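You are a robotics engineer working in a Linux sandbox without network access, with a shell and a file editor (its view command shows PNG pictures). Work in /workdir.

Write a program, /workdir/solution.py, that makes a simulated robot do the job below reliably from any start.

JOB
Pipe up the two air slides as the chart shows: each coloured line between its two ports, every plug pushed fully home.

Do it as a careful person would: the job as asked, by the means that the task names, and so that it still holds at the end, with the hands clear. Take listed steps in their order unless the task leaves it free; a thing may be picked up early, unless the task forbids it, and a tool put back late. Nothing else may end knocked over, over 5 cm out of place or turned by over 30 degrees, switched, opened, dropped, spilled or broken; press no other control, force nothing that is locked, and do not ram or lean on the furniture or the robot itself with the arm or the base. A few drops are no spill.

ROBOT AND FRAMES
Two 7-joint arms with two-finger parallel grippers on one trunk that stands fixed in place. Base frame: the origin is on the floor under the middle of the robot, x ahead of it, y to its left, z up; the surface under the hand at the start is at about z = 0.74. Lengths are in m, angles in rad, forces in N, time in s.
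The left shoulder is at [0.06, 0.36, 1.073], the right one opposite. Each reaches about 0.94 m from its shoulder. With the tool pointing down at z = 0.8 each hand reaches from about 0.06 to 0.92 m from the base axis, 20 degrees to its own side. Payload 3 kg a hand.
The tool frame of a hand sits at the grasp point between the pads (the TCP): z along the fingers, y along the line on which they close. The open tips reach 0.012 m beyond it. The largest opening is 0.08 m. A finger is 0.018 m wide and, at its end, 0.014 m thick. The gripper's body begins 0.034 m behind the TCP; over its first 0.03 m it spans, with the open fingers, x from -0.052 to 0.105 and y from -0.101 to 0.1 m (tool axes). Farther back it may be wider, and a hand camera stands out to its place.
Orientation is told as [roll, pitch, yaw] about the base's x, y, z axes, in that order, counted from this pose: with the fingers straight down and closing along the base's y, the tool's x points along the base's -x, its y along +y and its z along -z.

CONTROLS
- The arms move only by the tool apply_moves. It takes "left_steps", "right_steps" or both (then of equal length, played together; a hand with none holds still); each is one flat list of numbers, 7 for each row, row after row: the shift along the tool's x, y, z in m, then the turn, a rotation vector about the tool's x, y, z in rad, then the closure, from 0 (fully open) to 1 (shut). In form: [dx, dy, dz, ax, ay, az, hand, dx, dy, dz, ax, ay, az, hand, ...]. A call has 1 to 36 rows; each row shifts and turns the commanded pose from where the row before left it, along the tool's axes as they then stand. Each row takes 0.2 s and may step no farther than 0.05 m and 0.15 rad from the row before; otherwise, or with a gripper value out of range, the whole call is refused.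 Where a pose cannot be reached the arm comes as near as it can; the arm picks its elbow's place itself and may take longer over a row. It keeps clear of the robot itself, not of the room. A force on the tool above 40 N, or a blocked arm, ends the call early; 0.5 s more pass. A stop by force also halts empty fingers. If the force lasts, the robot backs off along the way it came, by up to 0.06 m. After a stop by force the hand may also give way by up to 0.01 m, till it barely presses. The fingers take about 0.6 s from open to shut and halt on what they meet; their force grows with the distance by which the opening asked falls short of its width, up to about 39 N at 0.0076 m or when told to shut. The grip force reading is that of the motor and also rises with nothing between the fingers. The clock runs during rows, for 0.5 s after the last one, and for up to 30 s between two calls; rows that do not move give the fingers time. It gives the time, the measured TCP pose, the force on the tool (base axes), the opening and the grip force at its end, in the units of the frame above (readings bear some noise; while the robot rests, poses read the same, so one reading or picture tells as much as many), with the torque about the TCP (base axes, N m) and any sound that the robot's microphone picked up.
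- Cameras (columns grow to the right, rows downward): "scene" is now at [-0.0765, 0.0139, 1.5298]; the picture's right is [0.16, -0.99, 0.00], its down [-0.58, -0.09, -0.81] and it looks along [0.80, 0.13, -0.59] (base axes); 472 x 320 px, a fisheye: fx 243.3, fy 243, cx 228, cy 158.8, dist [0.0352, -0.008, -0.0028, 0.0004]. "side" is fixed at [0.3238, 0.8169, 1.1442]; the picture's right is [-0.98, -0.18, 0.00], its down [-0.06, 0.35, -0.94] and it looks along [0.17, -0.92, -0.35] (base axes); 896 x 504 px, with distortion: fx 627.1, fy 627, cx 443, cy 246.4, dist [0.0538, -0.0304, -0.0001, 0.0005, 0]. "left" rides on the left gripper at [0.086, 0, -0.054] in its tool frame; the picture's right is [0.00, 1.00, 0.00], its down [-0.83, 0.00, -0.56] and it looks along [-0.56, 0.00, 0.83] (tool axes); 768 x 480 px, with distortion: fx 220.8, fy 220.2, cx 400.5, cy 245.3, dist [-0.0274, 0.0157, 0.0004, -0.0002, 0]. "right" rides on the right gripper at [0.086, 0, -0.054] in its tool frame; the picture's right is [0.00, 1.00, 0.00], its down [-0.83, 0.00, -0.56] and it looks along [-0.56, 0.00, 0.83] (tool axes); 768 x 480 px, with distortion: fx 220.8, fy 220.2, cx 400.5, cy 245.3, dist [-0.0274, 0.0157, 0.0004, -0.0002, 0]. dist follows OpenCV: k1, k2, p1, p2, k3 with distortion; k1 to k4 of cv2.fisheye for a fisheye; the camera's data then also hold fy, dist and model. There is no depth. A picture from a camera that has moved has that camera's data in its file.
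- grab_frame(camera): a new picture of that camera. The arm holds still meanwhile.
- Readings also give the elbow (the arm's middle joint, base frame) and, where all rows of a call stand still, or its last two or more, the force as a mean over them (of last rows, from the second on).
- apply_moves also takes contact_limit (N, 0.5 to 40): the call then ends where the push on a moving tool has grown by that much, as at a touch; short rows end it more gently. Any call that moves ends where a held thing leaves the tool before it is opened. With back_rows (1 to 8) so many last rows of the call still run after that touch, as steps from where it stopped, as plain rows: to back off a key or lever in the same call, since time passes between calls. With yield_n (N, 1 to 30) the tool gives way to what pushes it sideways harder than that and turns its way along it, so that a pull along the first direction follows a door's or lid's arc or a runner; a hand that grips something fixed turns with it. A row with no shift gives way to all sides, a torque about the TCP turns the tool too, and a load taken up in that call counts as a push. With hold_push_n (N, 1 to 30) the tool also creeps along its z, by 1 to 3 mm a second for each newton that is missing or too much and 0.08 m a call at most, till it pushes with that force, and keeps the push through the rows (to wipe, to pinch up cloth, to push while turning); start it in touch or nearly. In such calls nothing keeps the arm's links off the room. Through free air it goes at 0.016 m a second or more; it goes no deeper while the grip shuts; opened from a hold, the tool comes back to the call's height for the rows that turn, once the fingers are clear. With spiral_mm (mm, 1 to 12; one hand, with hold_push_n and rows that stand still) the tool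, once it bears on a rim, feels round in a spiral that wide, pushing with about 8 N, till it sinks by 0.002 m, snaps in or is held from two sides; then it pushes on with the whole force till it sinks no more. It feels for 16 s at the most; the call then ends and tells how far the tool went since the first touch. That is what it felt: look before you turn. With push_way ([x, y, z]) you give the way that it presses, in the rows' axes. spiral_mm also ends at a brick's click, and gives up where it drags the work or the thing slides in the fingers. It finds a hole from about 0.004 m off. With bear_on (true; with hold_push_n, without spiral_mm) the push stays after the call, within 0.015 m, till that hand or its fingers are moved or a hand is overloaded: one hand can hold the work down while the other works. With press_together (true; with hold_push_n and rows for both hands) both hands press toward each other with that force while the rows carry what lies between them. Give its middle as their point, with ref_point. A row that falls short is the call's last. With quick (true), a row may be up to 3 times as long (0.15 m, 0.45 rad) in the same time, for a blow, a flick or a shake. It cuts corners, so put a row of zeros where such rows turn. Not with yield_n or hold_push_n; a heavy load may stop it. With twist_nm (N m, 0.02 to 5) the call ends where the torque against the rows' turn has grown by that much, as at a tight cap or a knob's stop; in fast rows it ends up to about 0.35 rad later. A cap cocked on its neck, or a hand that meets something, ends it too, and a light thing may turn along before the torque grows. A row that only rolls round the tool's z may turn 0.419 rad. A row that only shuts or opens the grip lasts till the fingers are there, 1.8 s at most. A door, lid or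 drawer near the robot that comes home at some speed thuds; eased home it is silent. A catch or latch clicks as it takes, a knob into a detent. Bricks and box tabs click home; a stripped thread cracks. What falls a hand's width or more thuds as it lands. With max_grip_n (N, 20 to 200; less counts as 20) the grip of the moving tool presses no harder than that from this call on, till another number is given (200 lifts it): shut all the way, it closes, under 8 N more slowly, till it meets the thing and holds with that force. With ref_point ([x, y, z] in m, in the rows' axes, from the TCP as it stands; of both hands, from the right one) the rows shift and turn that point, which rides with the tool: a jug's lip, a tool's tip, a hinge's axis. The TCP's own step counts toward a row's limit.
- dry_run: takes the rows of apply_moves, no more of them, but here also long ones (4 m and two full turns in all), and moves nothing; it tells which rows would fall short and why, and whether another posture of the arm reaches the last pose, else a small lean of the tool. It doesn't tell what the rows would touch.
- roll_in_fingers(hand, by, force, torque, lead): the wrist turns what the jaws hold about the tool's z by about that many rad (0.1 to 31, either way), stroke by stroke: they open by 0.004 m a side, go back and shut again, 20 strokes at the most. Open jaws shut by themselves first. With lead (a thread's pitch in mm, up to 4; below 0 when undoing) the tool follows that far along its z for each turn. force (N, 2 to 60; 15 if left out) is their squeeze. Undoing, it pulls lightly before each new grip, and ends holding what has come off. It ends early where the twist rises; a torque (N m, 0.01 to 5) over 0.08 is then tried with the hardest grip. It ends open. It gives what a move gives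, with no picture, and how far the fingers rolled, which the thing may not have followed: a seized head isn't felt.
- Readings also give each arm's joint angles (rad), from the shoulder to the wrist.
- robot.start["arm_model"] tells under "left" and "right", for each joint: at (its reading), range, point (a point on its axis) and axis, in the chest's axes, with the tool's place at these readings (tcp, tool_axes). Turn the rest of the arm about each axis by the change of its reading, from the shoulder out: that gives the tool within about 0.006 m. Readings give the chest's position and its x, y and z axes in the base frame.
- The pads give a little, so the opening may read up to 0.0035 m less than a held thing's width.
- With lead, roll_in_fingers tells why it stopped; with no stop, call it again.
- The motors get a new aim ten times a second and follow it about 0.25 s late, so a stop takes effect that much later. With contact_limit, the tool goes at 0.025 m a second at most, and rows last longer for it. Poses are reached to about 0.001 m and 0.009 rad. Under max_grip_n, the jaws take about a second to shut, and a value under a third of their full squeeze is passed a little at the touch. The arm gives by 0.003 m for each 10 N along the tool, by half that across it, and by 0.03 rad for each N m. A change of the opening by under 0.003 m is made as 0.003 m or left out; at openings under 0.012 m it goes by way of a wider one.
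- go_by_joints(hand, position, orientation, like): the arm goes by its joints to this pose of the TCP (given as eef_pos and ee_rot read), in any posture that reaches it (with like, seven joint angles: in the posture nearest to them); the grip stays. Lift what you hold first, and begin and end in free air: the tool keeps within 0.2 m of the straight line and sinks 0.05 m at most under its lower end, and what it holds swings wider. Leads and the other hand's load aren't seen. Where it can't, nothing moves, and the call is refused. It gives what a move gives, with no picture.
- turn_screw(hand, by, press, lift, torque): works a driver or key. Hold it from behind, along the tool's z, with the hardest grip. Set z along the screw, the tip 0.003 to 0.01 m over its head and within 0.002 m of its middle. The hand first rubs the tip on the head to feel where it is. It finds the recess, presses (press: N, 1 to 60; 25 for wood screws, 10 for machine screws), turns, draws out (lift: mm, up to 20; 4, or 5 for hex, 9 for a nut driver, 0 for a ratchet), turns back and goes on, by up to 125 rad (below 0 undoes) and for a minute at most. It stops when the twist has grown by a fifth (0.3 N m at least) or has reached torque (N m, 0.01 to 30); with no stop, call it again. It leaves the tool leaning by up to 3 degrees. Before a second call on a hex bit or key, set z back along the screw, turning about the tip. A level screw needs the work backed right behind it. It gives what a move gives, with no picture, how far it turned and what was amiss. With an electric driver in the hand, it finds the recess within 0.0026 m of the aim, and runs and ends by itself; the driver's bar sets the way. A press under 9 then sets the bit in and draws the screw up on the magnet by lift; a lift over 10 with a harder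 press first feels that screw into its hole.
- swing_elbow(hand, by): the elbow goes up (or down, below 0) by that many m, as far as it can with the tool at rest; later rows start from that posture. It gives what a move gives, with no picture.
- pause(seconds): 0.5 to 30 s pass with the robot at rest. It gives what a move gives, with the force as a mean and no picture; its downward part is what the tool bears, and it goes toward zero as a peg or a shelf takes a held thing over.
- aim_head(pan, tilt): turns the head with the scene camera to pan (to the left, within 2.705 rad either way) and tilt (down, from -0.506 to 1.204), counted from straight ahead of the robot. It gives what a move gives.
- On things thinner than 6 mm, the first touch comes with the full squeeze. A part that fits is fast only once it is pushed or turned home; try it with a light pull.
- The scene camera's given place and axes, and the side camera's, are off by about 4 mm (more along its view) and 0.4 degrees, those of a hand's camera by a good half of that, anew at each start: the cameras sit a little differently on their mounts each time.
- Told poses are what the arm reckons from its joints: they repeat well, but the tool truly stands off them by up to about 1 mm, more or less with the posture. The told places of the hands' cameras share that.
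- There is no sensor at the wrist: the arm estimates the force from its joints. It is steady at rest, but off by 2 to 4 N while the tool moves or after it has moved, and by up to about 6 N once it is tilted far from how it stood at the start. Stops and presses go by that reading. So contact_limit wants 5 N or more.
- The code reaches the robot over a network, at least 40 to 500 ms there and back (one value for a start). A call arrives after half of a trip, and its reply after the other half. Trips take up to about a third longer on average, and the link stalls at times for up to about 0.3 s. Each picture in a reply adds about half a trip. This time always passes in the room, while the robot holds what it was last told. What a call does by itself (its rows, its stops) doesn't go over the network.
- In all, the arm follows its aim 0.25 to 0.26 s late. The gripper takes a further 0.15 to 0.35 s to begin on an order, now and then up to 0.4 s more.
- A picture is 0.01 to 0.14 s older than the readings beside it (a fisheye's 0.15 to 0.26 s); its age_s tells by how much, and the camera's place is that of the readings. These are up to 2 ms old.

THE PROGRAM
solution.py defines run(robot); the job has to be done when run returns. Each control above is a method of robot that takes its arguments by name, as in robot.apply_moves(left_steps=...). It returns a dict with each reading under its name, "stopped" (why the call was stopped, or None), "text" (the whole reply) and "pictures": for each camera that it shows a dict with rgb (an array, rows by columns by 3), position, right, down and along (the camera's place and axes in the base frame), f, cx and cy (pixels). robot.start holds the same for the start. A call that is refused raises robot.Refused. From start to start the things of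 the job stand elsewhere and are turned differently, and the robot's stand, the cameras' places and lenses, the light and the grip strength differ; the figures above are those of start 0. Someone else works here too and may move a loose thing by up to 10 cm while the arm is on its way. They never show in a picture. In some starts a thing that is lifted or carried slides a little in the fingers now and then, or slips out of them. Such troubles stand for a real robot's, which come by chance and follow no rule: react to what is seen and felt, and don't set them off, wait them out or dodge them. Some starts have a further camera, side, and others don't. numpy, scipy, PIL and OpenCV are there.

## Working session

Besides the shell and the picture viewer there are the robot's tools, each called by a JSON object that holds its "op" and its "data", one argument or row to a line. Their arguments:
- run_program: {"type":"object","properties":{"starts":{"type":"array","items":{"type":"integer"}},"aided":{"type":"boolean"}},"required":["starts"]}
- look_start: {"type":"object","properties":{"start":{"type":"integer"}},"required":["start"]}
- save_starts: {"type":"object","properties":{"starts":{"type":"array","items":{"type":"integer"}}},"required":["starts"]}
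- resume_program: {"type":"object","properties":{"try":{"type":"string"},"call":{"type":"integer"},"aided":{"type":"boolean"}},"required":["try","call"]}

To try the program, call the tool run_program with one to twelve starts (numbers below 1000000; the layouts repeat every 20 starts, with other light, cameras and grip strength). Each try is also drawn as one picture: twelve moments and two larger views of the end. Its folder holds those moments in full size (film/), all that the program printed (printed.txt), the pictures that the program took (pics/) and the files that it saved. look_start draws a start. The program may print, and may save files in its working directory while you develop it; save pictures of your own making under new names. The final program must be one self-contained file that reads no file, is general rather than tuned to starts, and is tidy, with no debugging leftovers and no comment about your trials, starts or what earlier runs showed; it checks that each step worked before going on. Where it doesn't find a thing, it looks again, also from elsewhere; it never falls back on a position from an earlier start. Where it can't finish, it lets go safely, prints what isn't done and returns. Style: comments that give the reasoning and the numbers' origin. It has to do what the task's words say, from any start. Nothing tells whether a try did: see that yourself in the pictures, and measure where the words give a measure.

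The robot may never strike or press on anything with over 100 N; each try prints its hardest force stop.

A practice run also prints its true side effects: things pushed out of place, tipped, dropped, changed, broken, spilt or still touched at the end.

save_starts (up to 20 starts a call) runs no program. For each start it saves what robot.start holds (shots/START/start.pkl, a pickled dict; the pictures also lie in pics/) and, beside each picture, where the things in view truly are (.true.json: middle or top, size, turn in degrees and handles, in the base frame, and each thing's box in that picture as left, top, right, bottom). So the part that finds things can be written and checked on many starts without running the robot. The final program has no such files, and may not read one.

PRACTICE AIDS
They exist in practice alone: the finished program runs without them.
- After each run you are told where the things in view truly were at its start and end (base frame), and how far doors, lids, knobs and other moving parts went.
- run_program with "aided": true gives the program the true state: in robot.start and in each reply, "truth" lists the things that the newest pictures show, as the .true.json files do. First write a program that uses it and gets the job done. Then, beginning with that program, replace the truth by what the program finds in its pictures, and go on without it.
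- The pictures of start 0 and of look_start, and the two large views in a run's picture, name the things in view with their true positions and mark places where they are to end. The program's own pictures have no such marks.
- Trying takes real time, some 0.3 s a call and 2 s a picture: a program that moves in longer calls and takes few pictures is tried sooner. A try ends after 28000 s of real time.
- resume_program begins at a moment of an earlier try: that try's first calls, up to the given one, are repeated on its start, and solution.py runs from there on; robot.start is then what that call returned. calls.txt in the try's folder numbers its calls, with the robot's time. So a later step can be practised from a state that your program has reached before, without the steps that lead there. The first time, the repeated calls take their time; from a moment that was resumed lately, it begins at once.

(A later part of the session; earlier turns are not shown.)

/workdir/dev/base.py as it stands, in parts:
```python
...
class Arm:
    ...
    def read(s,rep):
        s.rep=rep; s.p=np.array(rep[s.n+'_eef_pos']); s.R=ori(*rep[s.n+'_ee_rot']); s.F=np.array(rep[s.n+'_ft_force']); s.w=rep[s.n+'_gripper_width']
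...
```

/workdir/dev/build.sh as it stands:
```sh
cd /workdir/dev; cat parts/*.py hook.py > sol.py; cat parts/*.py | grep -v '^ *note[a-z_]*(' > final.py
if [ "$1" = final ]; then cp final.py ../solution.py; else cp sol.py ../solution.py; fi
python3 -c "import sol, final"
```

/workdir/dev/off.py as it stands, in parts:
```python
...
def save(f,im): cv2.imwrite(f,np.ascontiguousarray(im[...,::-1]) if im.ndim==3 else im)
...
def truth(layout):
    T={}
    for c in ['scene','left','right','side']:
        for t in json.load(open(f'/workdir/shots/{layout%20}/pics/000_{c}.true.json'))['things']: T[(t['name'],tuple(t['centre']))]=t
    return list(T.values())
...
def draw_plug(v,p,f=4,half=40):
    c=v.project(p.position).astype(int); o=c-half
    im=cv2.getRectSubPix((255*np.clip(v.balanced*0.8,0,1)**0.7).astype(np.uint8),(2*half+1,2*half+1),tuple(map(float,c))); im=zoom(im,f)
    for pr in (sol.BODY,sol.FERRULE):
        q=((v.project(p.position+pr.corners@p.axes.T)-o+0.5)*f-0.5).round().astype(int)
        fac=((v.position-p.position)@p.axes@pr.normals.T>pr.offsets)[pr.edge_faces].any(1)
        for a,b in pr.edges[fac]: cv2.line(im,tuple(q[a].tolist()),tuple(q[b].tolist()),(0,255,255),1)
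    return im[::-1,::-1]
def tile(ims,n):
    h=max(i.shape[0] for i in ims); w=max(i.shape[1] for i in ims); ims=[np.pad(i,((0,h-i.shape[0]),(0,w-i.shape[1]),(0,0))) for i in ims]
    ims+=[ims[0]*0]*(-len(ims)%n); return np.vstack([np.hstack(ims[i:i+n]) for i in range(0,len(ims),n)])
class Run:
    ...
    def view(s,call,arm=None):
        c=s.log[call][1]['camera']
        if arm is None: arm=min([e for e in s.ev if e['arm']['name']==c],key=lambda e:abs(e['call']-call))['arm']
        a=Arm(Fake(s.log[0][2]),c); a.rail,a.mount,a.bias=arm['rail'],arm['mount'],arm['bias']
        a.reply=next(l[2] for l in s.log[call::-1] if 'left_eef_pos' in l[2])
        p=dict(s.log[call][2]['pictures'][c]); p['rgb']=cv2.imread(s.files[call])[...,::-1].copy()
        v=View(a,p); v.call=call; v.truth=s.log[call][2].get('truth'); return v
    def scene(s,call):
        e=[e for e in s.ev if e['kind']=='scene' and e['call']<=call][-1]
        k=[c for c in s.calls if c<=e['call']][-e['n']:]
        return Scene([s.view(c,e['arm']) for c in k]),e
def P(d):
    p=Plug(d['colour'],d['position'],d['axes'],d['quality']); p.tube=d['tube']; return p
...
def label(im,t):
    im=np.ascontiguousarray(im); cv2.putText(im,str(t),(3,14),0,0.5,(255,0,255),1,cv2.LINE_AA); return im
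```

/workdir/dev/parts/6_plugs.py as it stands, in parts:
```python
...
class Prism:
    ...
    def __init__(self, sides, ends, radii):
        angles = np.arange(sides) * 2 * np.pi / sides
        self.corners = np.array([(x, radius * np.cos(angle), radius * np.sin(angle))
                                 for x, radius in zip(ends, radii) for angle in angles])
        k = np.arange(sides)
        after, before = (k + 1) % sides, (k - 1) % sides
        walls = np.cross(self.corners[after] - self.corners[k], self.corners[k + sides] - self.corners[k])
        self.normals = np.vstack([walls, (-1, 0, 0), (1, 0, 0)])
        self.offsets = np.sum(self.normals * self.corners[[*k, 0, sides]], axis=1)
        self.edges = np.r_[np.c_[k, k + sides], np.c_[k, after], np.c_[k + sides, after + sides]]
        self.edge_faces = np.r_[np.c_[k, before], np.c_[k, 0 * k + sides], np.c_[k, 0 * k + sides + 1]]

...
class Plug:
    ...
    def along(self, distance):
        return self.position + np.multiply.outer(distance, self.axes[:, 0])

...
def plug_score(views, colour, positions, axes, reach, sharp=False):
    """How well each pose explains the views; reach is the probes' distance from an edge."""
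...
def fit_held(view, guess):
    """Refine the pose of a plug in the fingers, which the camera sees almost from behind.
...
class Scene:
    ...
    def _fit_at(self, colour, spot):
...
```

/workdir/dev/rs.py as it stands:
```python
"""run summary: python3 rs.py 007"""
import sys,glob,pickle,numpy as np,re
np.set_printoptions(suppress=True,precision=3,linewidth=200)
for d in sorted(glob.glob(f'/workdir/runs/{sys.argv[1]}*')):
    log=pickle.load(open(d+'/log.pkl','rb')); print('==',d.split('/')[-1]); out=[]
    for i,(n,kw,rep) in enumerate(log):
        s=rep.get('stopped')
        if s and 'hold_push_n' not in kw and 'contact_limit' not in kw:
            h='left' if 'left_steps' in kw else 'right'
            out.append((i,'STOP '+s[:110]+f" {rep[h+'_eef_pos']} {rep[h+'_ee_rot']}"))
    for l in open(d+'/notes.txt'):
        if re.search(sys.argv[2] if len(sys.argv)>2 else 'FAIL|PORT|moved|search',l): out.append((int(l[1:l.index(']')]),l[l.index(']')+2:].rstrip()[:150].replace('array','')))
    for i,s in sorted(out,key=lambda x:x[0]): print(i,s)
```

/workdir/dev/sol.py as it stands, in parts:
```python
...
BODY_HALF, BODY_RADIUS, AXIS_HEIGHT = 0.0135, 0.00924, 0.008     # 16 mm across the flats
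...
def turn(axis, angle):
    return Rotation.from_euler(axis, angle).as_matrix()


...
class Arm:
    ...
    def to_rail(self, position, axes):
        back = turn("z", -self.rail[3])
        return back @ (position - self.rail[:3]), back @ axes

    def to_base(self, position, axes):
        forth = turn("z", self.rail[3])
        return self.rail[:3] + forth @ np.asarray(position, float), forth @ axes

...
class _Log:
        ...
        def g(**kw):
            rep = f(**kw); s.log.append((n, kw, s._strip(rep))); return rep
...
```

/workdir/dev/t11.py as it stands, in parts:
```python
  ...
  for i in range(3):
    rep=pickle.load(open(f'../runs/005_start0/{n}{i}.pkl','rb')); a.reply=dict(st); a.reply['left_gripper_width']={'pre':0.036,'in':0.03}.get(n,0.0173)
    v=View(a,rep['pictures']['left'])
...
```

{"op": "run_program", "data": {
  "starts": [0,1,3,4,5,6,7,14],
  "aided": true
}}

```text
start 0: the program ran to its end; ended at 1225 s after 932 calls; force stops 0; side effects: none; picture: runs/008_start0/film.png
truly, at the start (base frame, m): yellow air line middle [0.448, 0.289, 0.743]; yellow plug middle [0.565, 0.342, 0.748], turned -85.0 degrees; yellow plug middle [0.573, 0.259, 0.748], turned -85.0 degrees; red air line middle [0.43, 0.083, 0.743]; red plug middle [0.547, 0.136, 0.748], turned -85.0 degrees; red plug middle [0.555, 0.052, 0.748], turned -85.0 degrees; green air line middle [0.412, -0.062, 0.743]; green plug middle [0.52, 0.008, 0.748], turned -76.0 degrees; green plug middle [0.54, -0.074, 0.748], turned -76.0 degrees; blue air line middle [0.461, -0.208, 0.743]; blue plug middle [0.563, -0.131, 0.748], turned -72.0 degrees; blue plug middle [0.59, -0.211, 0.748], turned -73.0 degrees; black air line middle [0.408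, -0.28, 0.744]; black plug middle [0.537, -0.284, 0.748], turned -110.0 degrees; black plug middle [0.506, -0.363, 0.748], turned -110.0 degrees; piping chart middle [0.864, 0.017, 0.873], turned -91.0 degrees
truly, at the end (base frame, m): yellow air line middle [0.448, 0.289, 0.743]; yellow plug middle [0.565, 0.342, 0.748], turned -85.0 degrees; yellow plug middle [0.573, 0.259, 0.748], turned -85.0 degrees; red air line middle [0.491, 0.154, 0.763]; red plug middle [0.61, 0.197, 0.786], turned -90.0 degrees; red plug middle [0.61, 0.105, 0.786], turned -90.0 degrees; green air line middle [0.53, -0.164, 0.773]; green plug middle [0.609, 0.005, 0.786], turned -90.0 degrees; green plug middle [0.611, -0.333, 0.786], turned -90.0 degrees; blue air line middle [0.492, -0.142, 0.76]; blue plug middle [0.611, -0.095, 0.786], turned -90.0 degrees; blue plug middle [0.61, -0.185, 0.786], turned -90.0 degrees; black air line middle [0.502, -0.16, 0.766]; black plug middle [0.61, -0.045, 0.786], turned -90.0 degrees; black plug middle [0.611, -0.277, 0.786], turned -90.0 degrees; fittings tub middle [0.945, -0.57, 0.785], turned -105.0 degrees
Not piped: slide A OPEN, valve 2
cpu 129 fails 0

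start 1: the program ran to its end; ended at 1176 s after 868 calls; force stops 0; side effects: none; picture: runs/008_start1/film.png
truly, at the start (base frame, m): yellow air line middle [0.425, 0.15, 0.743]; yellow plug middle [0.548, 0.191, 0.748], turned -91.0 degrees; yellow plug middle [0.545, 0.107, 0.748], turned -91.0 degrees; red air line middle [0.426, 0.097, 0.744]; red plug middle [0.542, 0.153, 0.748], turned -84.0 degrees; red plug middle [0.551, 0.069, 0.748], turned -84.0 degrees; green air line middle [0.418, -0.032, 0.743]; green plug middle [0.54, 0.01, 0.748], turned -90.0 degrees; green plug middle [0.54, -0.074, 0.748], turned -90.0 degrees; blue air line middle [0.381, -0.175, 0.743]; blue plug middle [0.502, -0.131, 0.748], turned -89.0 degrees; blue plug middle [0.503, -0.215, 0.748], turned -89.0 degrees; black air line middle [0.355, -0.294, 0.743]; black plug middle [0.479, -0.261, 0.748], turned -94.0 degrees; black plug middle [0.474, -0.345, 0.748], turned -94.0 degrees; piping chart middle [0.85, 0.091, 0.873], turned -96.0 degrees
truly, at the end (base frame, m): yellow air line middle [0.497, 0.156, 0.764]; yellow plug middle [0.609, 0.253, 0.785], turned -90.0 degrees; yellow plug middle [0.61, 0.055, 0.786], turned -91.0 degrees; red air line middle [0.495, 0.155, 0.758]; red plug middle [0.61, 0.197, 0.786], turned -90.0 degrees; red plug middle [0.61, 0.105, 0.786], turned -91.0 degrees; green air line middle [0.461, -0.01, 0.753]; green plug middle [0.61, 0.005, 0.786], turned -90.0 degrees; green plug middle [0.54, -0.074, 0.748], turned -90.0 degrees; blue air line middle [0.491, -0.136, 0.763]; blue plug middle [0.61, -0.095, 0.786], turned -90.0 degrees; blue plug middle [0.611, -0.185, 0.786], turned -90.0 degrees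; black air line middle [0.355, -0.294, 0.743]; black plug middle [0.479, -0.261, 0.748], turned -94.0 degrees; black plug middle [0.474, -0.345, 0.748], turned -94.0 degrees; fittings tub middle [0.945, -0.57, 0.785], turned -105.0 degrees
valve 3: no grip is within reach; trying again.
supply AIR: the fingers met something on their way down; trying again.
valve 4: the plug has been moved; trying again.
slide B OPEN: the plug has been moved; trying again.
valve 3: no grip is within reach; trying again.
slide B OPEN: the plug has been moved; trying again.
valve 2: no grip is within reach; trying again.
valve 3: no grip is within reach; trying again.
valve 4: the plug has been moved; trying again.
Not piped: valve 4, slide B OPEN, slide B SHUT
cpu 106 fails 9

start 3: the program ran to its end; ended at 673 s after 579 calls; force stops 0; side effects: none; picture: runs/008_start3/film.png
truly, at the start (base frame, m): yellow air line middle [0.391, 0.235, 0.744]; yellow plug middle [0.5, 0.298, 0.748], turned -81.0 degrees; yellow plug middle [0.521, 0.216, 0.748], turned -81.0 degrees; red air line middle [0.402, 0.222, 0.743]; red plug middle [0.535, 0.256, 0.748], turned -95.0 degrees; red plug middle [0.511, 0.17, 0.748], turned -87.0 degrees; green air line middle [0.457, 0.037, 0.744]; green plug middle [0.57, 0.094, 0.748], turned -79.0 degrees; green plug middle [0.585, 0.012, 0.748], turned -79.0 degrees; blue air line middle [0.334, 0.026, 0.742]; blue plug middle [0.456, 0.068, 0.748], turned -90.0 degrees; blue plug middle [0.457, -0.016, 0.748], turned -90.0 degrees; black air line middle [0.386, -0.164, 0.743]; black plug middle [0.513, -0.143, 0.748], turned -100.0 degrees; black plug middle [0.499, -0.225, 0.748], turned -100.0 degrees; piping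 chart middle [0.875, 0.031, 0.873], turned -98.0 degrees
truly, at the end (base frame, m): yellow air line middle [0.381, 0.272, 0.744]; yellow plug middle [0.5, 0.311, 0.748], turned -89.0 degrees; yellow plug middle [0.506, 0.222, 0.748], turned -102.0 degrees; red air line middle [0.492, 0.255, 0.763]; red plug middle [0.61, 0.297, 0.786], turned -90.0 degrees; red plug middle [0.61, 0.205, 0.786], turned -90.0 degrees; green air line middle [0.531, -0.063, 0.771]; green plug middle [0.61, 0.105, 0.786], turned -90.0 degrees; green plug middle [0.611, -0.233, 0.786], turned -90.0 degrees; blue air line middle [0.493, -0.053, 0.761]; blue plug middle [0.61, 0.005, 0.786], turned -90.0 degrees; blue plug middle [0.611, -0.085, 0.786], turned -90.0 degrees; black air line middle [0.503, -0.06, 0.763]; black plug middle [0.61, 0.055, 0.786], turned -90.0 degrees; black plug middle [0.611, -0.177, 0.786], turned -90.0 degrees; fittings tub middle [0.945, -0.47, 0.785], turned -105.0 degrees
slide B OPEN: the fingers met something on their way down; trying again.
Not piped: slide A OPEN, valve 2
cpu 55 fails 2

start 4: the program ran to its end; ended at 855 s after 585 calls; force stops 0; side effects: none; picture: runs/008_start4/film.png
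truly, at the start (base frame, m): yellow air line middle [0.508, 0.336, 0.743]; yellow plug middle [0.636, 0.32, 0.748], turned -116.0 degrees; yellow plug middle [0.599, 0.245, 0.748], turned -116.0 degrees; red air line middle [0.469, 0.143, 0.743]; red plug middle [0.597, 0.143, 0.748], turned -109.0 degrees; red plug middle [0.57, 0.064, 0.748], turned -109.0 degrees; green air line middle [0.504, -0.033, 0.743]; green plug middle [0.627, 0.005, 0.748], turned -92.0 degrees; green plug middle [0.625, -0.079, 0.748], turned -92.0 degrees; blue air line middle [0.483, -0.189, 0.743]; blue plug middle [0.593, -0.122, 0.748], turned -78.0 degrees; blue plug middle [0.611, -0.204, 0.748], turned -78.0 degrees; black air line middle [0.463, -0.373, 0.743]; black plug middle [0.563, -0.292, 0.748], turned -70.0 degrees; black plug middle [0.591, -0.372, 0.748], turned -70.0 degrees
truly, at the end (base frame, m): yellow air line middle [0.547, 0.166, 0.757]; yellow plug middle [0.637, 0.319, 0.748], turned -50.0 degrees; yellow plug middle [0.66, 0.055, 0.786], turned -90.0 degrees; red air line middle [0.542, 0.151, 0.762]; red plug middle [0.66, 0.197, 0.786], turned -90.0 degrees; red plug middle [0.66, 0.105, 0.786], turned -90.0 degrees; green air line middle [0.508, -0.04, 0.754]; green plug middle [0.66, 0.005, 0.786], turned -90.0 degrees; green plug middle [0.575, -0.149, 0.748], turned -104.0 degrees; blue air line middle [0.545, -0.151, 0.759]; blue plug middle [0.66, -0.095, 0.786], turned -89.0 degrees; blue plug middle [0.66, -0.185, 0.786], turned -90.0 degrees; black air line middle [0.536, -0.305, 0.753]; black plug middle [0.632, -0.257, 0.748], turned -82.0 degrees; black plug middle [0.66, -0.277, 0.786], turned -90.0 degrees
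valve 4: the plug has been moved; trying again.
slide A OPEN: no grip is within reach; trying again.
slide B SHUT: no grip is within reach; trying again.
valve 4: no grip is within reach; trying again.
slide A OPEN: no grip is within reach; trying again.
slide A OPEN: no grip is within reach; trying again.
valve 4: no grip is within reach; trying again.
slide A OPEN: no grip is within reach; trying again.
valve 4: no grip is within reach; trying again.
Not piped: slide A OPEN, valve 4, slide B SHUT
cpu 61 fails 11

start 5: the program ran to its end; ended at 683 s after 573 calls; force stops 0; side effects: none; picture: runs/008_start5/film.png
truly, at the start (base frame, m): yellow air line middle [0.545, 0.453, 0.743]; yellow plug middle [0.667, 0.411, 0.748], turned -128.0 degrees; yellow plug middle [0.615, 0.345, 0.748], turned -128.0 degrees; red air line middle [0.556, 0.173, 0.743]; red plug middle [0.657, 0.253, 0.748], turned -71.0 degrees; red plug middle [0.685, 0.174, 0.748], turned -71.0 degrees; green air line middle [0.518, 0.047, 0.743]; green plug middle [0.623, 0.121, 0.748], turned -74.0 degrees; green plug middle [0.646, 0.04, 0.748], turned -74.0 degrees; blue air line middle [0.544, -0.111, 0.743]; blue plug middle [0.651, -0.04, 0.748], turned -76.0 degrees; blue plug middle [0.672, -0.122, 0.748], turned -76.0 degrees; black air line middle [0.513, -0.218, 0.743]; black plug middle [0.63, -0.165, 0.748], turned -85.0 degrees; black plug middle [0.638, -0.249, 0.748], turned -85.0 degrees; piping chart middle [0.943, -0.046, 0.873], turned -84.0 degrees
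truly, at the end (base frame, m): yellow air line middle [0.586, 0.255, 0.755]; yellow plug middle [0.667, 0.408, 0.748], turned -47.0 degrees; yellow plug middle [0.71, 0.155, 0.786], turned -90.0 degrees; red air line middle [0.592, 0.248, 0.762]; red plug middle [0.71, 0.297, 0.786], turned -90.0 degrees; red plug middle [0.71, 0.205, 0.786], turned -90.0 degrees; green air line middle [0.631, -0.064, 0.773]; green plug middle [0.71, 0.105, 0.786], turned -90.0 degrees; green plug middle [0.711, -0.233, 0.786], turned -90.0 degrees; blue air line middle [0.593, -0.041, 0.759]; blue plug middle [0.71, 0.005, 0.786], turned -90.0 degrees; blue plug middle [0.71, -0.085, 0.786], turned -90.0 degrees; black air line middle [0.606, -0.071, 0.764]; black plug middle [0.71, 0.055, 0.786], turned -89.0 degrees; black plug middle [0.711, -0.177, 0.786], turned -90.0 degrees
slide A OPEN: no grip is within reach; trying again.
slide A OPEN: no grip is within reach; trying again.
slide A OPEN: the plug has been moved; trying again.
slide A OPEN: the plug has been moved; trying again.
slide A OPEN: the plug has been moved; trying again.
slide A OPEN: the plug has been moved; trying again.
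slide A OPEN: the plug has been moved; trying again.
slide A OPEN: the plug has been moved; trying again.
Not piped: slide A OPEN
cpu 45 fails 8

start 6: the program ran to its end; ended at 809 s after 691 calls; force stops 1, the hardest at 49 N; side effects: none; picture: runs/008_start6/film.png
truly, at the start (base frame, m): yellow air line middle [0.53, 0.244, 0.743]; yellow plug middle [0.656, 0.271, 0.748], turned -97.0 degrees; yellow plug middle [0.646, 0.187, 0.748], turned -97.0 degrees; red air line middle [0.483, -0.015, 0.744]; red plug middle [0.605, -0.002, 0.748], turned -96.0 degrees; red plug middle [0.596, -0.085, 0.748], turned -96.0 degrees; green air line middle [0.564, -0.063, 0.743]; green plug middle [0.678, 0.003, 0.748], turned -83.0 degrees; green plug middle [0.689, -0.08, 0.748], turned -83.0 degrees; blue air line middle [0.422, -0.16, 0.742]; blue plug middle [0.526, -0.084, 0.748], turned -73.0 degrees; blue plug middle [0.551, -0.164, 0.748], turned -73.0 degrees; black air line middle [0.511, -0.341, 0.743]; black plug middle [0.64, -0.333, 0.748], turned -106.0 degrees; black plug middle [0.617, -0.414, 0.748], turned -106.0 degrees; piping chart middle [0.949, 0.003, 0.873], turned -84.0 degrees
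truly, at the end (base frame, m): yellow air line middle [0.598, 0.104, 0.764]; yellow plug middle [0.71, 0.203, 0.786], turned -90.0 degrees; yellow plug middle [0.71, 0.005, 0.786], turned -90.0 degrees; red air line middle [0.622, 0.151, 0.764]; red plug middle [0.71, 0.147, 0.786], turned -90.0 degrees; red plug middle [0.71, 0.055, 0.786], turned -90.0 degrees; green air line middle [0.631, -0.214, 0.771]; green plug middle [0.711, -0.045, 0.786], turned -90.0 degrees; green plug middle [0.711, -0.382, 0.786], turned -91.0 degrees; blue air line middle [0.592, -0.184, 0.76]; blue plug middle [0.711, -0.145, 0.786], turned -90.0 degrees; blue plug middle [0.71, -0.234, 0.786], turned -91.0 degrees; black air line middle [0.648, -0.255, 0.78]; black plug middle [0.71, -0.095, 0.786], turned -89.0 degrees; black plug middle [0.733, -0.426, 0.759], turned -157.0 degrees
slide A OPEN: the plug has been moved; trying again.
valve 4: the plug has been moved; trying again.
Not piped: slide B OPEN
cpu 76 fails 3

start 7: the program ran to its end; ended at 669 s after 601 calls; force stops 22, the hardest at 66 N; side effects: none; picture: runs/008_start7/film.png
truly, at the start (base frame, m): yellow air line middle [0.338, 0.441, 0.743]; yellow plug middle [0.466, 0.429, 0.748], turned -114.0 degrees; yellow plug middle [0.432, 0.353, 0.748], turned -114.0 degrees; red air line middle [0.401, 0.296, 0.743]; red plug middle [0.518, 0.362, 0.748], turned -89.0 degrees; red plug middle [0.52, 0.278, 0.748], turned -89.0 degrees; green air line middle [0.379, 0.105, 0.743]; green plug middle [0.48, 0.186, 0.748], turned -70.0 degrees; green plug middle [0.507, 0.106, 0.748], turned -76.0 degrees; blue air line middle [0.323, -0.029, 0.743]; blue plug middle [0.452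, 0.002, 0.748], turned -90.0 degrees; blue plug middle [0.438, -0.077, 0.748], turned -99.0 degrees; black air line middle [0.365, -0.201, 0.743]; black plug middle [0.484, -0.151, 0.748], turned -86.0 degrees; black plug middle [0.489, -0.235, 0.748], turned -86.0 degrees
truly, at the end (base frame, m): yellow air line middle [0.414, 0.28, 0.755]; yellow plug middle [0.472, 0.43, 0.748], turned -47.0 degrees; yellow plug middle [0.56, 0.205, 0.786], turned -90.0 degrees; red air line middle [0.404, 0.297, 0.743]; red plug middle [0.523, 0.363, 0.748], turned -87.0 degrees; red plug middle [0.52, 0.278, 0.748], turned -89.0 degrees; green air line middle [0.425, 0.116, 0.753]; green plug middle [0.56, 0.155, 0.786], turned -90.0 degrees; green plug middle [0.519, 0.105, 0.748], turned -60.0 degrees; blue air line middle [0.441, 0.013, 0.763]; blue plug middle [0.56, 0.055, 0.786], turned -90.0 degrees; blue plug middle [0.56, -0.035, 0.786], turned -90.0 degrees; black air line middle [0.426, -0.113, 0.753]; black plug middle [0.507, -0.147, 0.748], turned -137.0 degrees; black plug middle [0.56, -0.127, 0.786], turned -90.0 degrees; piping chart middle [0.813, 0.078, 0.873], turned -84.0 degrees
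slide A OPEN: no grip is within reach; trying again.
slide B SHUT: something is in the way over the plug; trying again.
slide B SHUT: something is in the way over the plug; trying again.
slide A SHUT: no grip is within reach; trying again.
slide A SHUT: no grip is within reach; trying again.
Not piped: slide A OPEN, slide A SHUT, valve 1, valve 4, slide B SHUT
cpu 66 fails 5

start 14: the program ran to its end; ended at 1317 s after 1162 calls; force stops 5, the hardest at 62 N; side effects: blue line is still touched; picture: runs/008_start14/film.png
truly, at the start (base frame, m): yellow air line middle [0.423, 0.375, 0.743]; yellow plug middle [0.552, 0.38, 0.748], turned -107.0 degrees; yellow plug middle [0.527, 0.299, 0.748], turned -107.0 degrees; red air line middle [0.387, 0.089, 0.744]; red plug middle [0.516, 0.103, 0.748], turned -104.0 degrees; red plug middle [0.495, 0.019, 0.748], turned -100.0 degrees; green air line middle [0.459, 0.002, 0.743]; green plug middle [0.579, 0.045, 0.748], turned -96.0 degrees; green plug middle [0.582, -0.039, 0.748], turned -89.0 degrees; blue air line middle [0.461, -0.028, 0.744]; blue plug middle [0.588, 0.003, 0.748], turned -96.0 degrees; blue plug middle [0.577, -0.081, 0.748], turned -97.0 degrees; black air line middle [0.439, -0.304, 0.743]; black plug middle [0.524, -0.208, 0.748], turned -60.0 degrees; black plug middle [0.565, -0.281, 0.748], turned -60.0 degrees
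truly, at the end (base frame, m): yellow air line middle [0.474, 0.466, 0.743]; yellow plug middle [0.592, 0.491, 0.748], turned -105.0 degrees; yellow plug middle [0.595, 0.441, 0.748], turned -77.0 degrees; red air line middle [0.504, 0.24, 0.763]; red plug middle [0.61, 0.248, 0.786], turned -91.0 degrees; red plug middle [0.61, 0.155, 0.786], turned -91.0 degrees; green air line middle [0.563, -0.099, 0.786]; green plug middle [0.61, 0.055, 0.786], turned -91.0 degrees; green plug middle [0.609, -0.282, 0.786], turned -92.0 degrees; blue air line middle [0.545, 0.553, 0.885]; blue plug middle [0.495, 0.513, 0.763], turned 103.0 degrees; blue plug middle [0.582, 0.564, 0.782], turned -60.0 degrees; black air line middle [0.521, -0.073, 0.79]; black plug middle [0.608, 0.006, 0.786], turned -91.0 degrees; black plug middle [0.609, -0.226, 0.786], turned -92.0 degrees; fittings tub middle [0.945, -0.52, 0.785], turned -105.0 degrees
slide B OPEN: the plug has been moved; trying again.
supply AIR: no grip is within reach; trying again.
slide B SHUT: no grip is within reach; trying again.
Not piped: slide A OPEN, valve 2, valve P, supply AIR
cpu 136 fails 5
```

```bash
cd /workdir/dev; python3 rs.py 008_start0 'FAIL|PORT|moved|search|spot|NOSNAP|slid|untw' | cut -c1-135 | head -48
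```

```text
== 008_start0
41 search -0.13 {'yellow': 0, 'red': 2, 'green': 2, 'blue': 2, 'black': 2}
51 search -0.13 {'yellow': 0, 'red': 2, 'green': 2, 'blue': 2, 'black': 2}
62 search -0.22 {'yellow': 0, 'red': 2, 'green': 2, 'blue': 2, 'black': 2}
72 search -0.22 {'yellow': 0, 'red': 2, 'green': 2, 'blue': 2, 'black': 2}
83 search -0.07 {'yellow': 0, 'red': 2, 'green': 2, 'blue': 2, 'black': 2}
93 search -0.07 {'yellow': 0, 'red': 2, 'green': 2, 'blue': 2, 'black': 2}
111 PORT 1 left red [-0.0753  0.1755  0.008 ] 0.06 q 1.17 body 0.0 [0.0172 0.0172] 0.0 yaw 0.06 0
130 search -0.13 {'yellow': 1, 'red': 1, 'green': 2, 'blue': 2, 'black': 2}
140 search -0.13 {'yellow': 1, 'red': 1, 'green': 2, 'blue': 2, 'black': 2}
151 search -0.22 {'yellow': 1, 'red': 1, 'green': 2, 'blue': 2, 'black': 2}
161 search -0.22 {'yellow': 1, 'red': 1, 'green': 2, 'blue': 2, 'black': 2}
172 search -0.07 {'yellow': 1, 'red': 1, 'green': 2, 'blue': 2, 'black': 2}
182 search -0.07 {'yellow': 1, 'red': 1, 'green': 2, 'blue': 2, 'black': 2}
201 PORT 2 left red [-0.0658  0.0914  0.008 ] -0.37 q 1.02 body 0.0 [0.0172 0.0172] 0.0 yaw -0.37 0
220 search -0.13 {'yellow': 1, 'red': 0, 'green': 2, 'blue': 2, 'black': 2}
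230 search -0.13 {'yellow': 1, 'red': 0, 'green': 2, 'blue': 2, 'black': 2}
241 search -0.22 {'yellow': 1, 'red': 0, 'green': 2, 'blue': 2, 'black': 2}
251 search -0.22 {'yellow': 1, 'red': 0, 'green': 2, 'blue': 2, 'black': 2}
262 search -0.07 {'yellow': 1, 'red': 0, 'green': 2, 'blue': 2, 'black': 2}
272 search -0.07 {'yellow': 1, 'red': 0, 'green': 2, 'blue': 2, 'black': 2}
290 PORT 9 right green [-0.0825 -0.0352  0.008 ] 0.17 q 0.9 body 0.0 [0.0172 0.0172] 0.0 yaw 0.17 0
309 search -0.13 {'yellow': 1, 'red': 0, 'green': 1, 'blue': 2, 'black': 2}
319 search -0.13 {'yellow': 1, 'red': 0, 'green': 1, 'blue': 2, 'black': 2}
330 search -0.22 {'yellow': 1, 'red': 0, 'green': 1, 'blue': 2, 'black': 2}
340 search -0.22 {'yellow': 1, 'red': 0, 'green': 1, 'blue': 2, 'black': 2}
351 search -0.07 {'yellow': 1, 'red': 0, 'green': 1, 'blue': 2, 'black': 2}
361 search -0.07 {'yellow': 1, 'red': 0, 'green': 1, 'blue': 2, 'black': 2}
380 PORT 7 right blue [-0.0323 -0.1718  0.008 ] 0.26 q 0.97 body 0.06 [0.0201 0.0201] 0.0 yaw 0.06 0
393 slid [0.0025 0.0021]
399 search -0.13 {'yellow': 1, 'red': 0, 'green': 1, 'blue': 1, 'black': 2}
409 search -0.13 {'yellow': 1, 'red': 0, 'green': 1, 'blue': 1, 'black': 2}
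420 search -0.22 {'yellow': 1, 'red': 0, 'green': 1, 'blue': 1, 'black': 2}
430 search -0.22 {'yellow': 1, 'red': 0, 'green': 1, 'blue': 1, 'black': 2}
441 search -0.07 {'yellow': 1, 'red': 0, 'green': 1, 'blue': 1, 'black': 2}
451 search -0.07 {'yellow': 1, 'red': 0, 'green': 1, 'blue': 1, 'black': 2}
452 untwist right [-1.148, 0.15, 0.81, 2.246, -0.152, 0.801, -0.237]
453 untwisted [-0.351, 0.101, 0.005, 2.251, 0.005, 0.789, -0.347]
471 PORT 6 right blue [-0.0571 -0.0907  0.008 ] 0.38 q 0.92 body 0.02 [0.0187 0.0187] 0.0 yaw 0.28 0
490 search -0.13 {'yellow': 1, 'red': 0, 'green': 1, 'blue': 0, 'black': 2}
500 search -0.13 {'yellow': 1, 'red': 0, 'green': 1, 'blue': 0, 'black': 2}
511 search -0.22 {'yellow': 1, 'red': 0, 'green': 1, 'blue': 0, 'black': 2}
521 search -0.22 {'yellow': 1, 'red': 0, 'green': 1, 'blue': 0, 'black': 2}
532 search -0.07 {'yellow': 1, 'red': 0, 'green': 1, 'blue': 0, 'black': 2}
542 search -0.07 {'yellow': 1, 'red': 0, 'green': 1, 'blue': 0, 'black': 2}
561 PORT 5 right black [-0.0891 -0.2433  0.008 ] -0.46 q 0.81 body 0.34 [0.0172 0.0132] 0.03 yaw -0.46 0
581 search -0.13 {'yellow': 1, 'red': 0, 'green': 1, 'blue': 0, 'black': 1}
591 search -0.13 {'yellow': 1, 'red': 0, 'green': 1, 'blue': 0, 'black': 1}
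```

```bash
cd /workdir/dev; cat > t15.py <<'EOF'
from off import *
r=Run('008_start0'); sc,e=r.scene(25); ims=[]
for t in truth(0):
    if t['name'].endswith('plug'):
        pos,ax=sc.views[0].arm.to_rail(np.array(t['centre']),turn('z',np.radians(t['yaw']+90))); c=t['name'].split()[0]
        if pos[1]>0:
            pos=pos-0.002*ax[:,0]; pos[2]=AXIS_HEIGHT; p=sc._fit_at(c,pos); v=min(sc.views,key=lambda v:abs(v.position[1]-pos[1]))
            print(c,pos,p.position,p.quality,plug_score(sc.views,c,pos[None],ax[None],0.002)); ims.append(draw_plug(v,p,4,30))
save('a.png',tile(ims,5))
EOF
python3 t15.py; sed -n '/def score/,/^BODY/p' parts/6_plugs.py
```

```text
yellow [-0.0565  0.382   0.008 ] [-0.0576  0.3811  0.0087] 0.14042762363989514 [0.1283]
yellow [-0.0486  0.299   0.008 ] [-0.0494  0.2984  0.0079] 0.4181994621460295 [0.3641]
red [-0.0747  0.176   0.008 ] [-0.0749  0.1754  0.0095] 0.6250896786060932 [0.3337]
red [-0.0668  0.092   0.008 ] [-0.0597  0.093   0.0058] 0.4561352041503745 [0.3539]
green [-0.1018  0.0477  0.008 ] [-0.1034  0.0492  0.0093] 0.5460885873648302 [0.2912]
    def score(self, view, likeness, positions, axes, reach, sharp):
        """For each pose, by how much the likeness drops across the outline (at best 1).

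        With sharp, plain contrast counts too: unlike the likeness, it peaks right on an edge.
        """
        eyes = np.einsum("nij,ni->nj", axes, view.position - positions)
        # A face seen nearly edge-on fades out, or its two edges would both claim one contrast.
        slant = (eyes @ self.normals.T - self.offsets) / np.linalg.norm(eyes, axis=1)[:, None]
        facing = ramp(slant, 0.02, 0.08)[:, self.edge_faces]
        visible, outline = facing.max(axis=2), np.abs(facing[..., 0] - facing[..., 1])
        poses, edges = np.nonzero(visible if sharp else outline)
        corners = view.project(positions[:, None] + self.corners @ axes.transpose(0, 2, 1))
        start, end = corners[poses, self.edges[edges, 0]], corners[poses, self.edges[edges, 1]]
        length = np.linalg.norm(end - start, axis=1) + 1e-9
        out = (end - start)[:, ::-1] * (1, -1) / length[:, None]
        out *= reach * np.sign(np.sum(out * (start - corners.mean(axis=1)[poses]), axis=1))[:, None]
        spots = start + np.array([0.2, 0.5, 0.8])[:, None, None] * (end - start)
        probes = np.array([spots - out, spots + out])
        inner, outer = sample(likeness, probes)
        drop = (inner - outer) * outline[poses, edges]
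        if sharp:
            inner, outer = sample(view.tones, probes)
            contrast = np.tanh(np.linalg.norm(inner - outer, axis=-1) / 0.25)
            drop = 0.3 * drop + (contrast - 0.15) * visible[poses, edges]
        return (np.bincount(poses, drop.mean(axis=0) * length, len(positions))
                / (np.bincount(poses, outline[poses, edges] * length, len(positions)) + 1e-9))


BODY = Prism(6, (-BODY_HALF, BODY_HALF), (BODY_RADIUS, BODY_RADIUS))
```

View /workdir/dev/a.png

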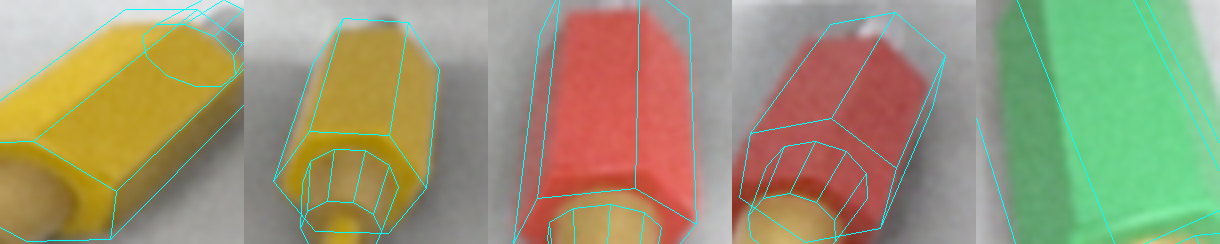

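```bash
cd /workdir/dev; python3 - <<'EOF'
s=open('off.py').read()
s=s.replace("k=[c for c in s.calls if c<=e['call']][-e['n']:]","k=e.get('calls') or [c for c in s.calls if c<=e['call']][-8 if e['n']==4 else -e['n']:][:e['n']]")
open('off.py','w').write(s)
EOF
sed -i 's/r.scene(25)/r.scene(int(sys.argv[1]))/; 1a import sys' t15.py; python3 t15.py 25; python3 t15.py 62
```

```text
yellow [-0.0565  0.382   0.008 ] [-0.0561  0.3806  0.0087] 0.38611918221925623 [0.3889]
yellow [-0.0486  0.299   0.008 ] [-0.0489  0.2971  0.0088] 0.4503477040389807 [0.4286]
red [-0.0747  0.176   0.008 ] [-0.0747  0.1743  0.0095] 1.1767802306690247 [1.0537]
red [-0.0668  0.092   0.008 ] [-0.0673  0.0909  0.0087] 1.12361947566607 [0.8818]
green [-0.1018  0.0477  0.008 ] [-0.1025  0.0455  0.0067] 0.9511949029093345 [0.3848]
yellow [-0.0565  0.382   0.008 ] [-0.0561  0.3807  0.0094] 0.23723108472819204 [0.3154]
yellow [-0.0486  0.299   0.008 ] [-0.0487  0.297   0.0098] 0.39219692446401233 [0.4]
red [-0.0747  0.176   0.008 ] [-0.0749  0.1745  0.0091] 1.1728671463390732 [1.0608]
red [-0.0668  0.092   0.008 ] [-0.0677  0.0915  0.0088] 1.1405767297984062 [0.8945]
green [-0.1018  0.0477  0.008 ] [-0.1026  0.0467  0.0082] 0.5400993407474922 [0.2428]
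```

View /workdir/dev/a.png

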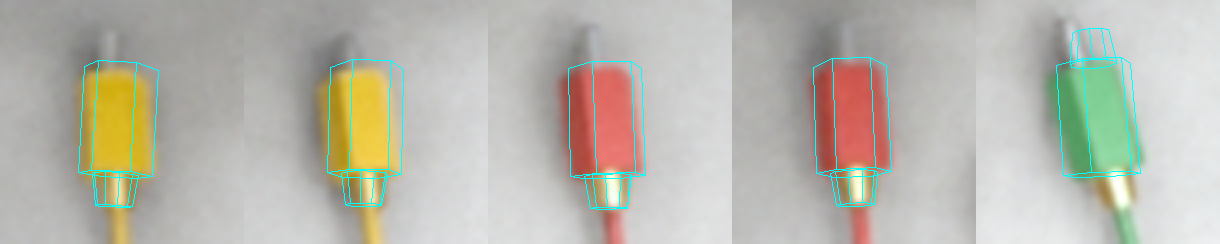

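```bash
cd /workdir/dev; python3 - <<'EOF'
p='parts/6_plugs.py'; s=open(p).read()
s=s.replace("self.normals = np.vstack([walls, (-1, 0, 0), (1, 0, 0)])","self.normals = np.vstack([walls / np.linalg.norm(walls[0]), (-1, 0, 0), (1, 0, 0)])")
open(p,'w').write(s)
EOF
sh build.sh
cat > t12.py <<'EOF'
from off import *
import sys
E=[];ims=[];G=[]
for run in sorted(glob.glob('../runs/'+sys.argv[1])):
    r=Run(run.split('/')[-1]); run=run.split('/')[-1].replace('_start',':')[1:]
    for e in r.ev:
        if e['kind']=='held':
            v=r.view(e['call'],e['arm']); g=P(e['guess']); c=v.arm.to_base(g.along(0.002),np.eye(3))[0]
            t=min([t for t in v.truth if t['name']==g.colour+' plug'],key=lambda t:np.linalg.norm(c-t['centre']))
            G.append(np.r_[(c-t['centre'])*1000,np.degrees(np.arcsin(g.axes[2,0]))-t['tilt']+90])
            p=fit_held(v,g); c=v.arm.to_base(p.along(0.002),np.eye(3))[0]
            e=np.r_[(c-t['centre'])*1000,np.degrees(np.arcsin(p.axes[2,0]))-t['tilt']+90,(np.degrees(p.yaw)-t['yaw'])%180-90,t['tilt']-90]; E.append(e)
            if abs(e[3])>3 or abs(e[4])>2.5 or abs(e[5])>3 or np.abs(G[-1][:3]).max()>3: ims.append(label(draw_plug(v,p,3,36),f'{run}:{v.call} {e[3:].round().astype(int)}')); cv2.putText(ims[-1],f'{G[-1][:3].round().astype(int)} {v.opening}',(3,210),0,0.5,(255,0,255),1,cv2.LINE_AA)
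E=np.array(E); G=np.array(G); mad=lambda E:(1.48*np.median(abs(E-np.median(E,0)),0)).round(1)
print(len(E),np.median(E,0).round(1),mad(E),E.std(0).round(1),(abs(E[:,3])>3).sum(),'guess',np.median(G,0).round(1),mad(G))
save('a.png',tile(ims[:28],7))
EOF
time python3 t12.py '00[78]*'
```

```text
212 [ 2.1 -0.2  0.2  2.5 -0.1  0. ] [1.2 0.7 1.2 2.9 0.8 0. ] [1.3 0.9 1.2 2.8 0.8 0.9] 100 guess [-0.3 -0.2 -0.5 -0. ] [0.9 0.5 1.1 0.2]
real	0m22.659s
user	0m22.206s
sys	0m0.480s
```

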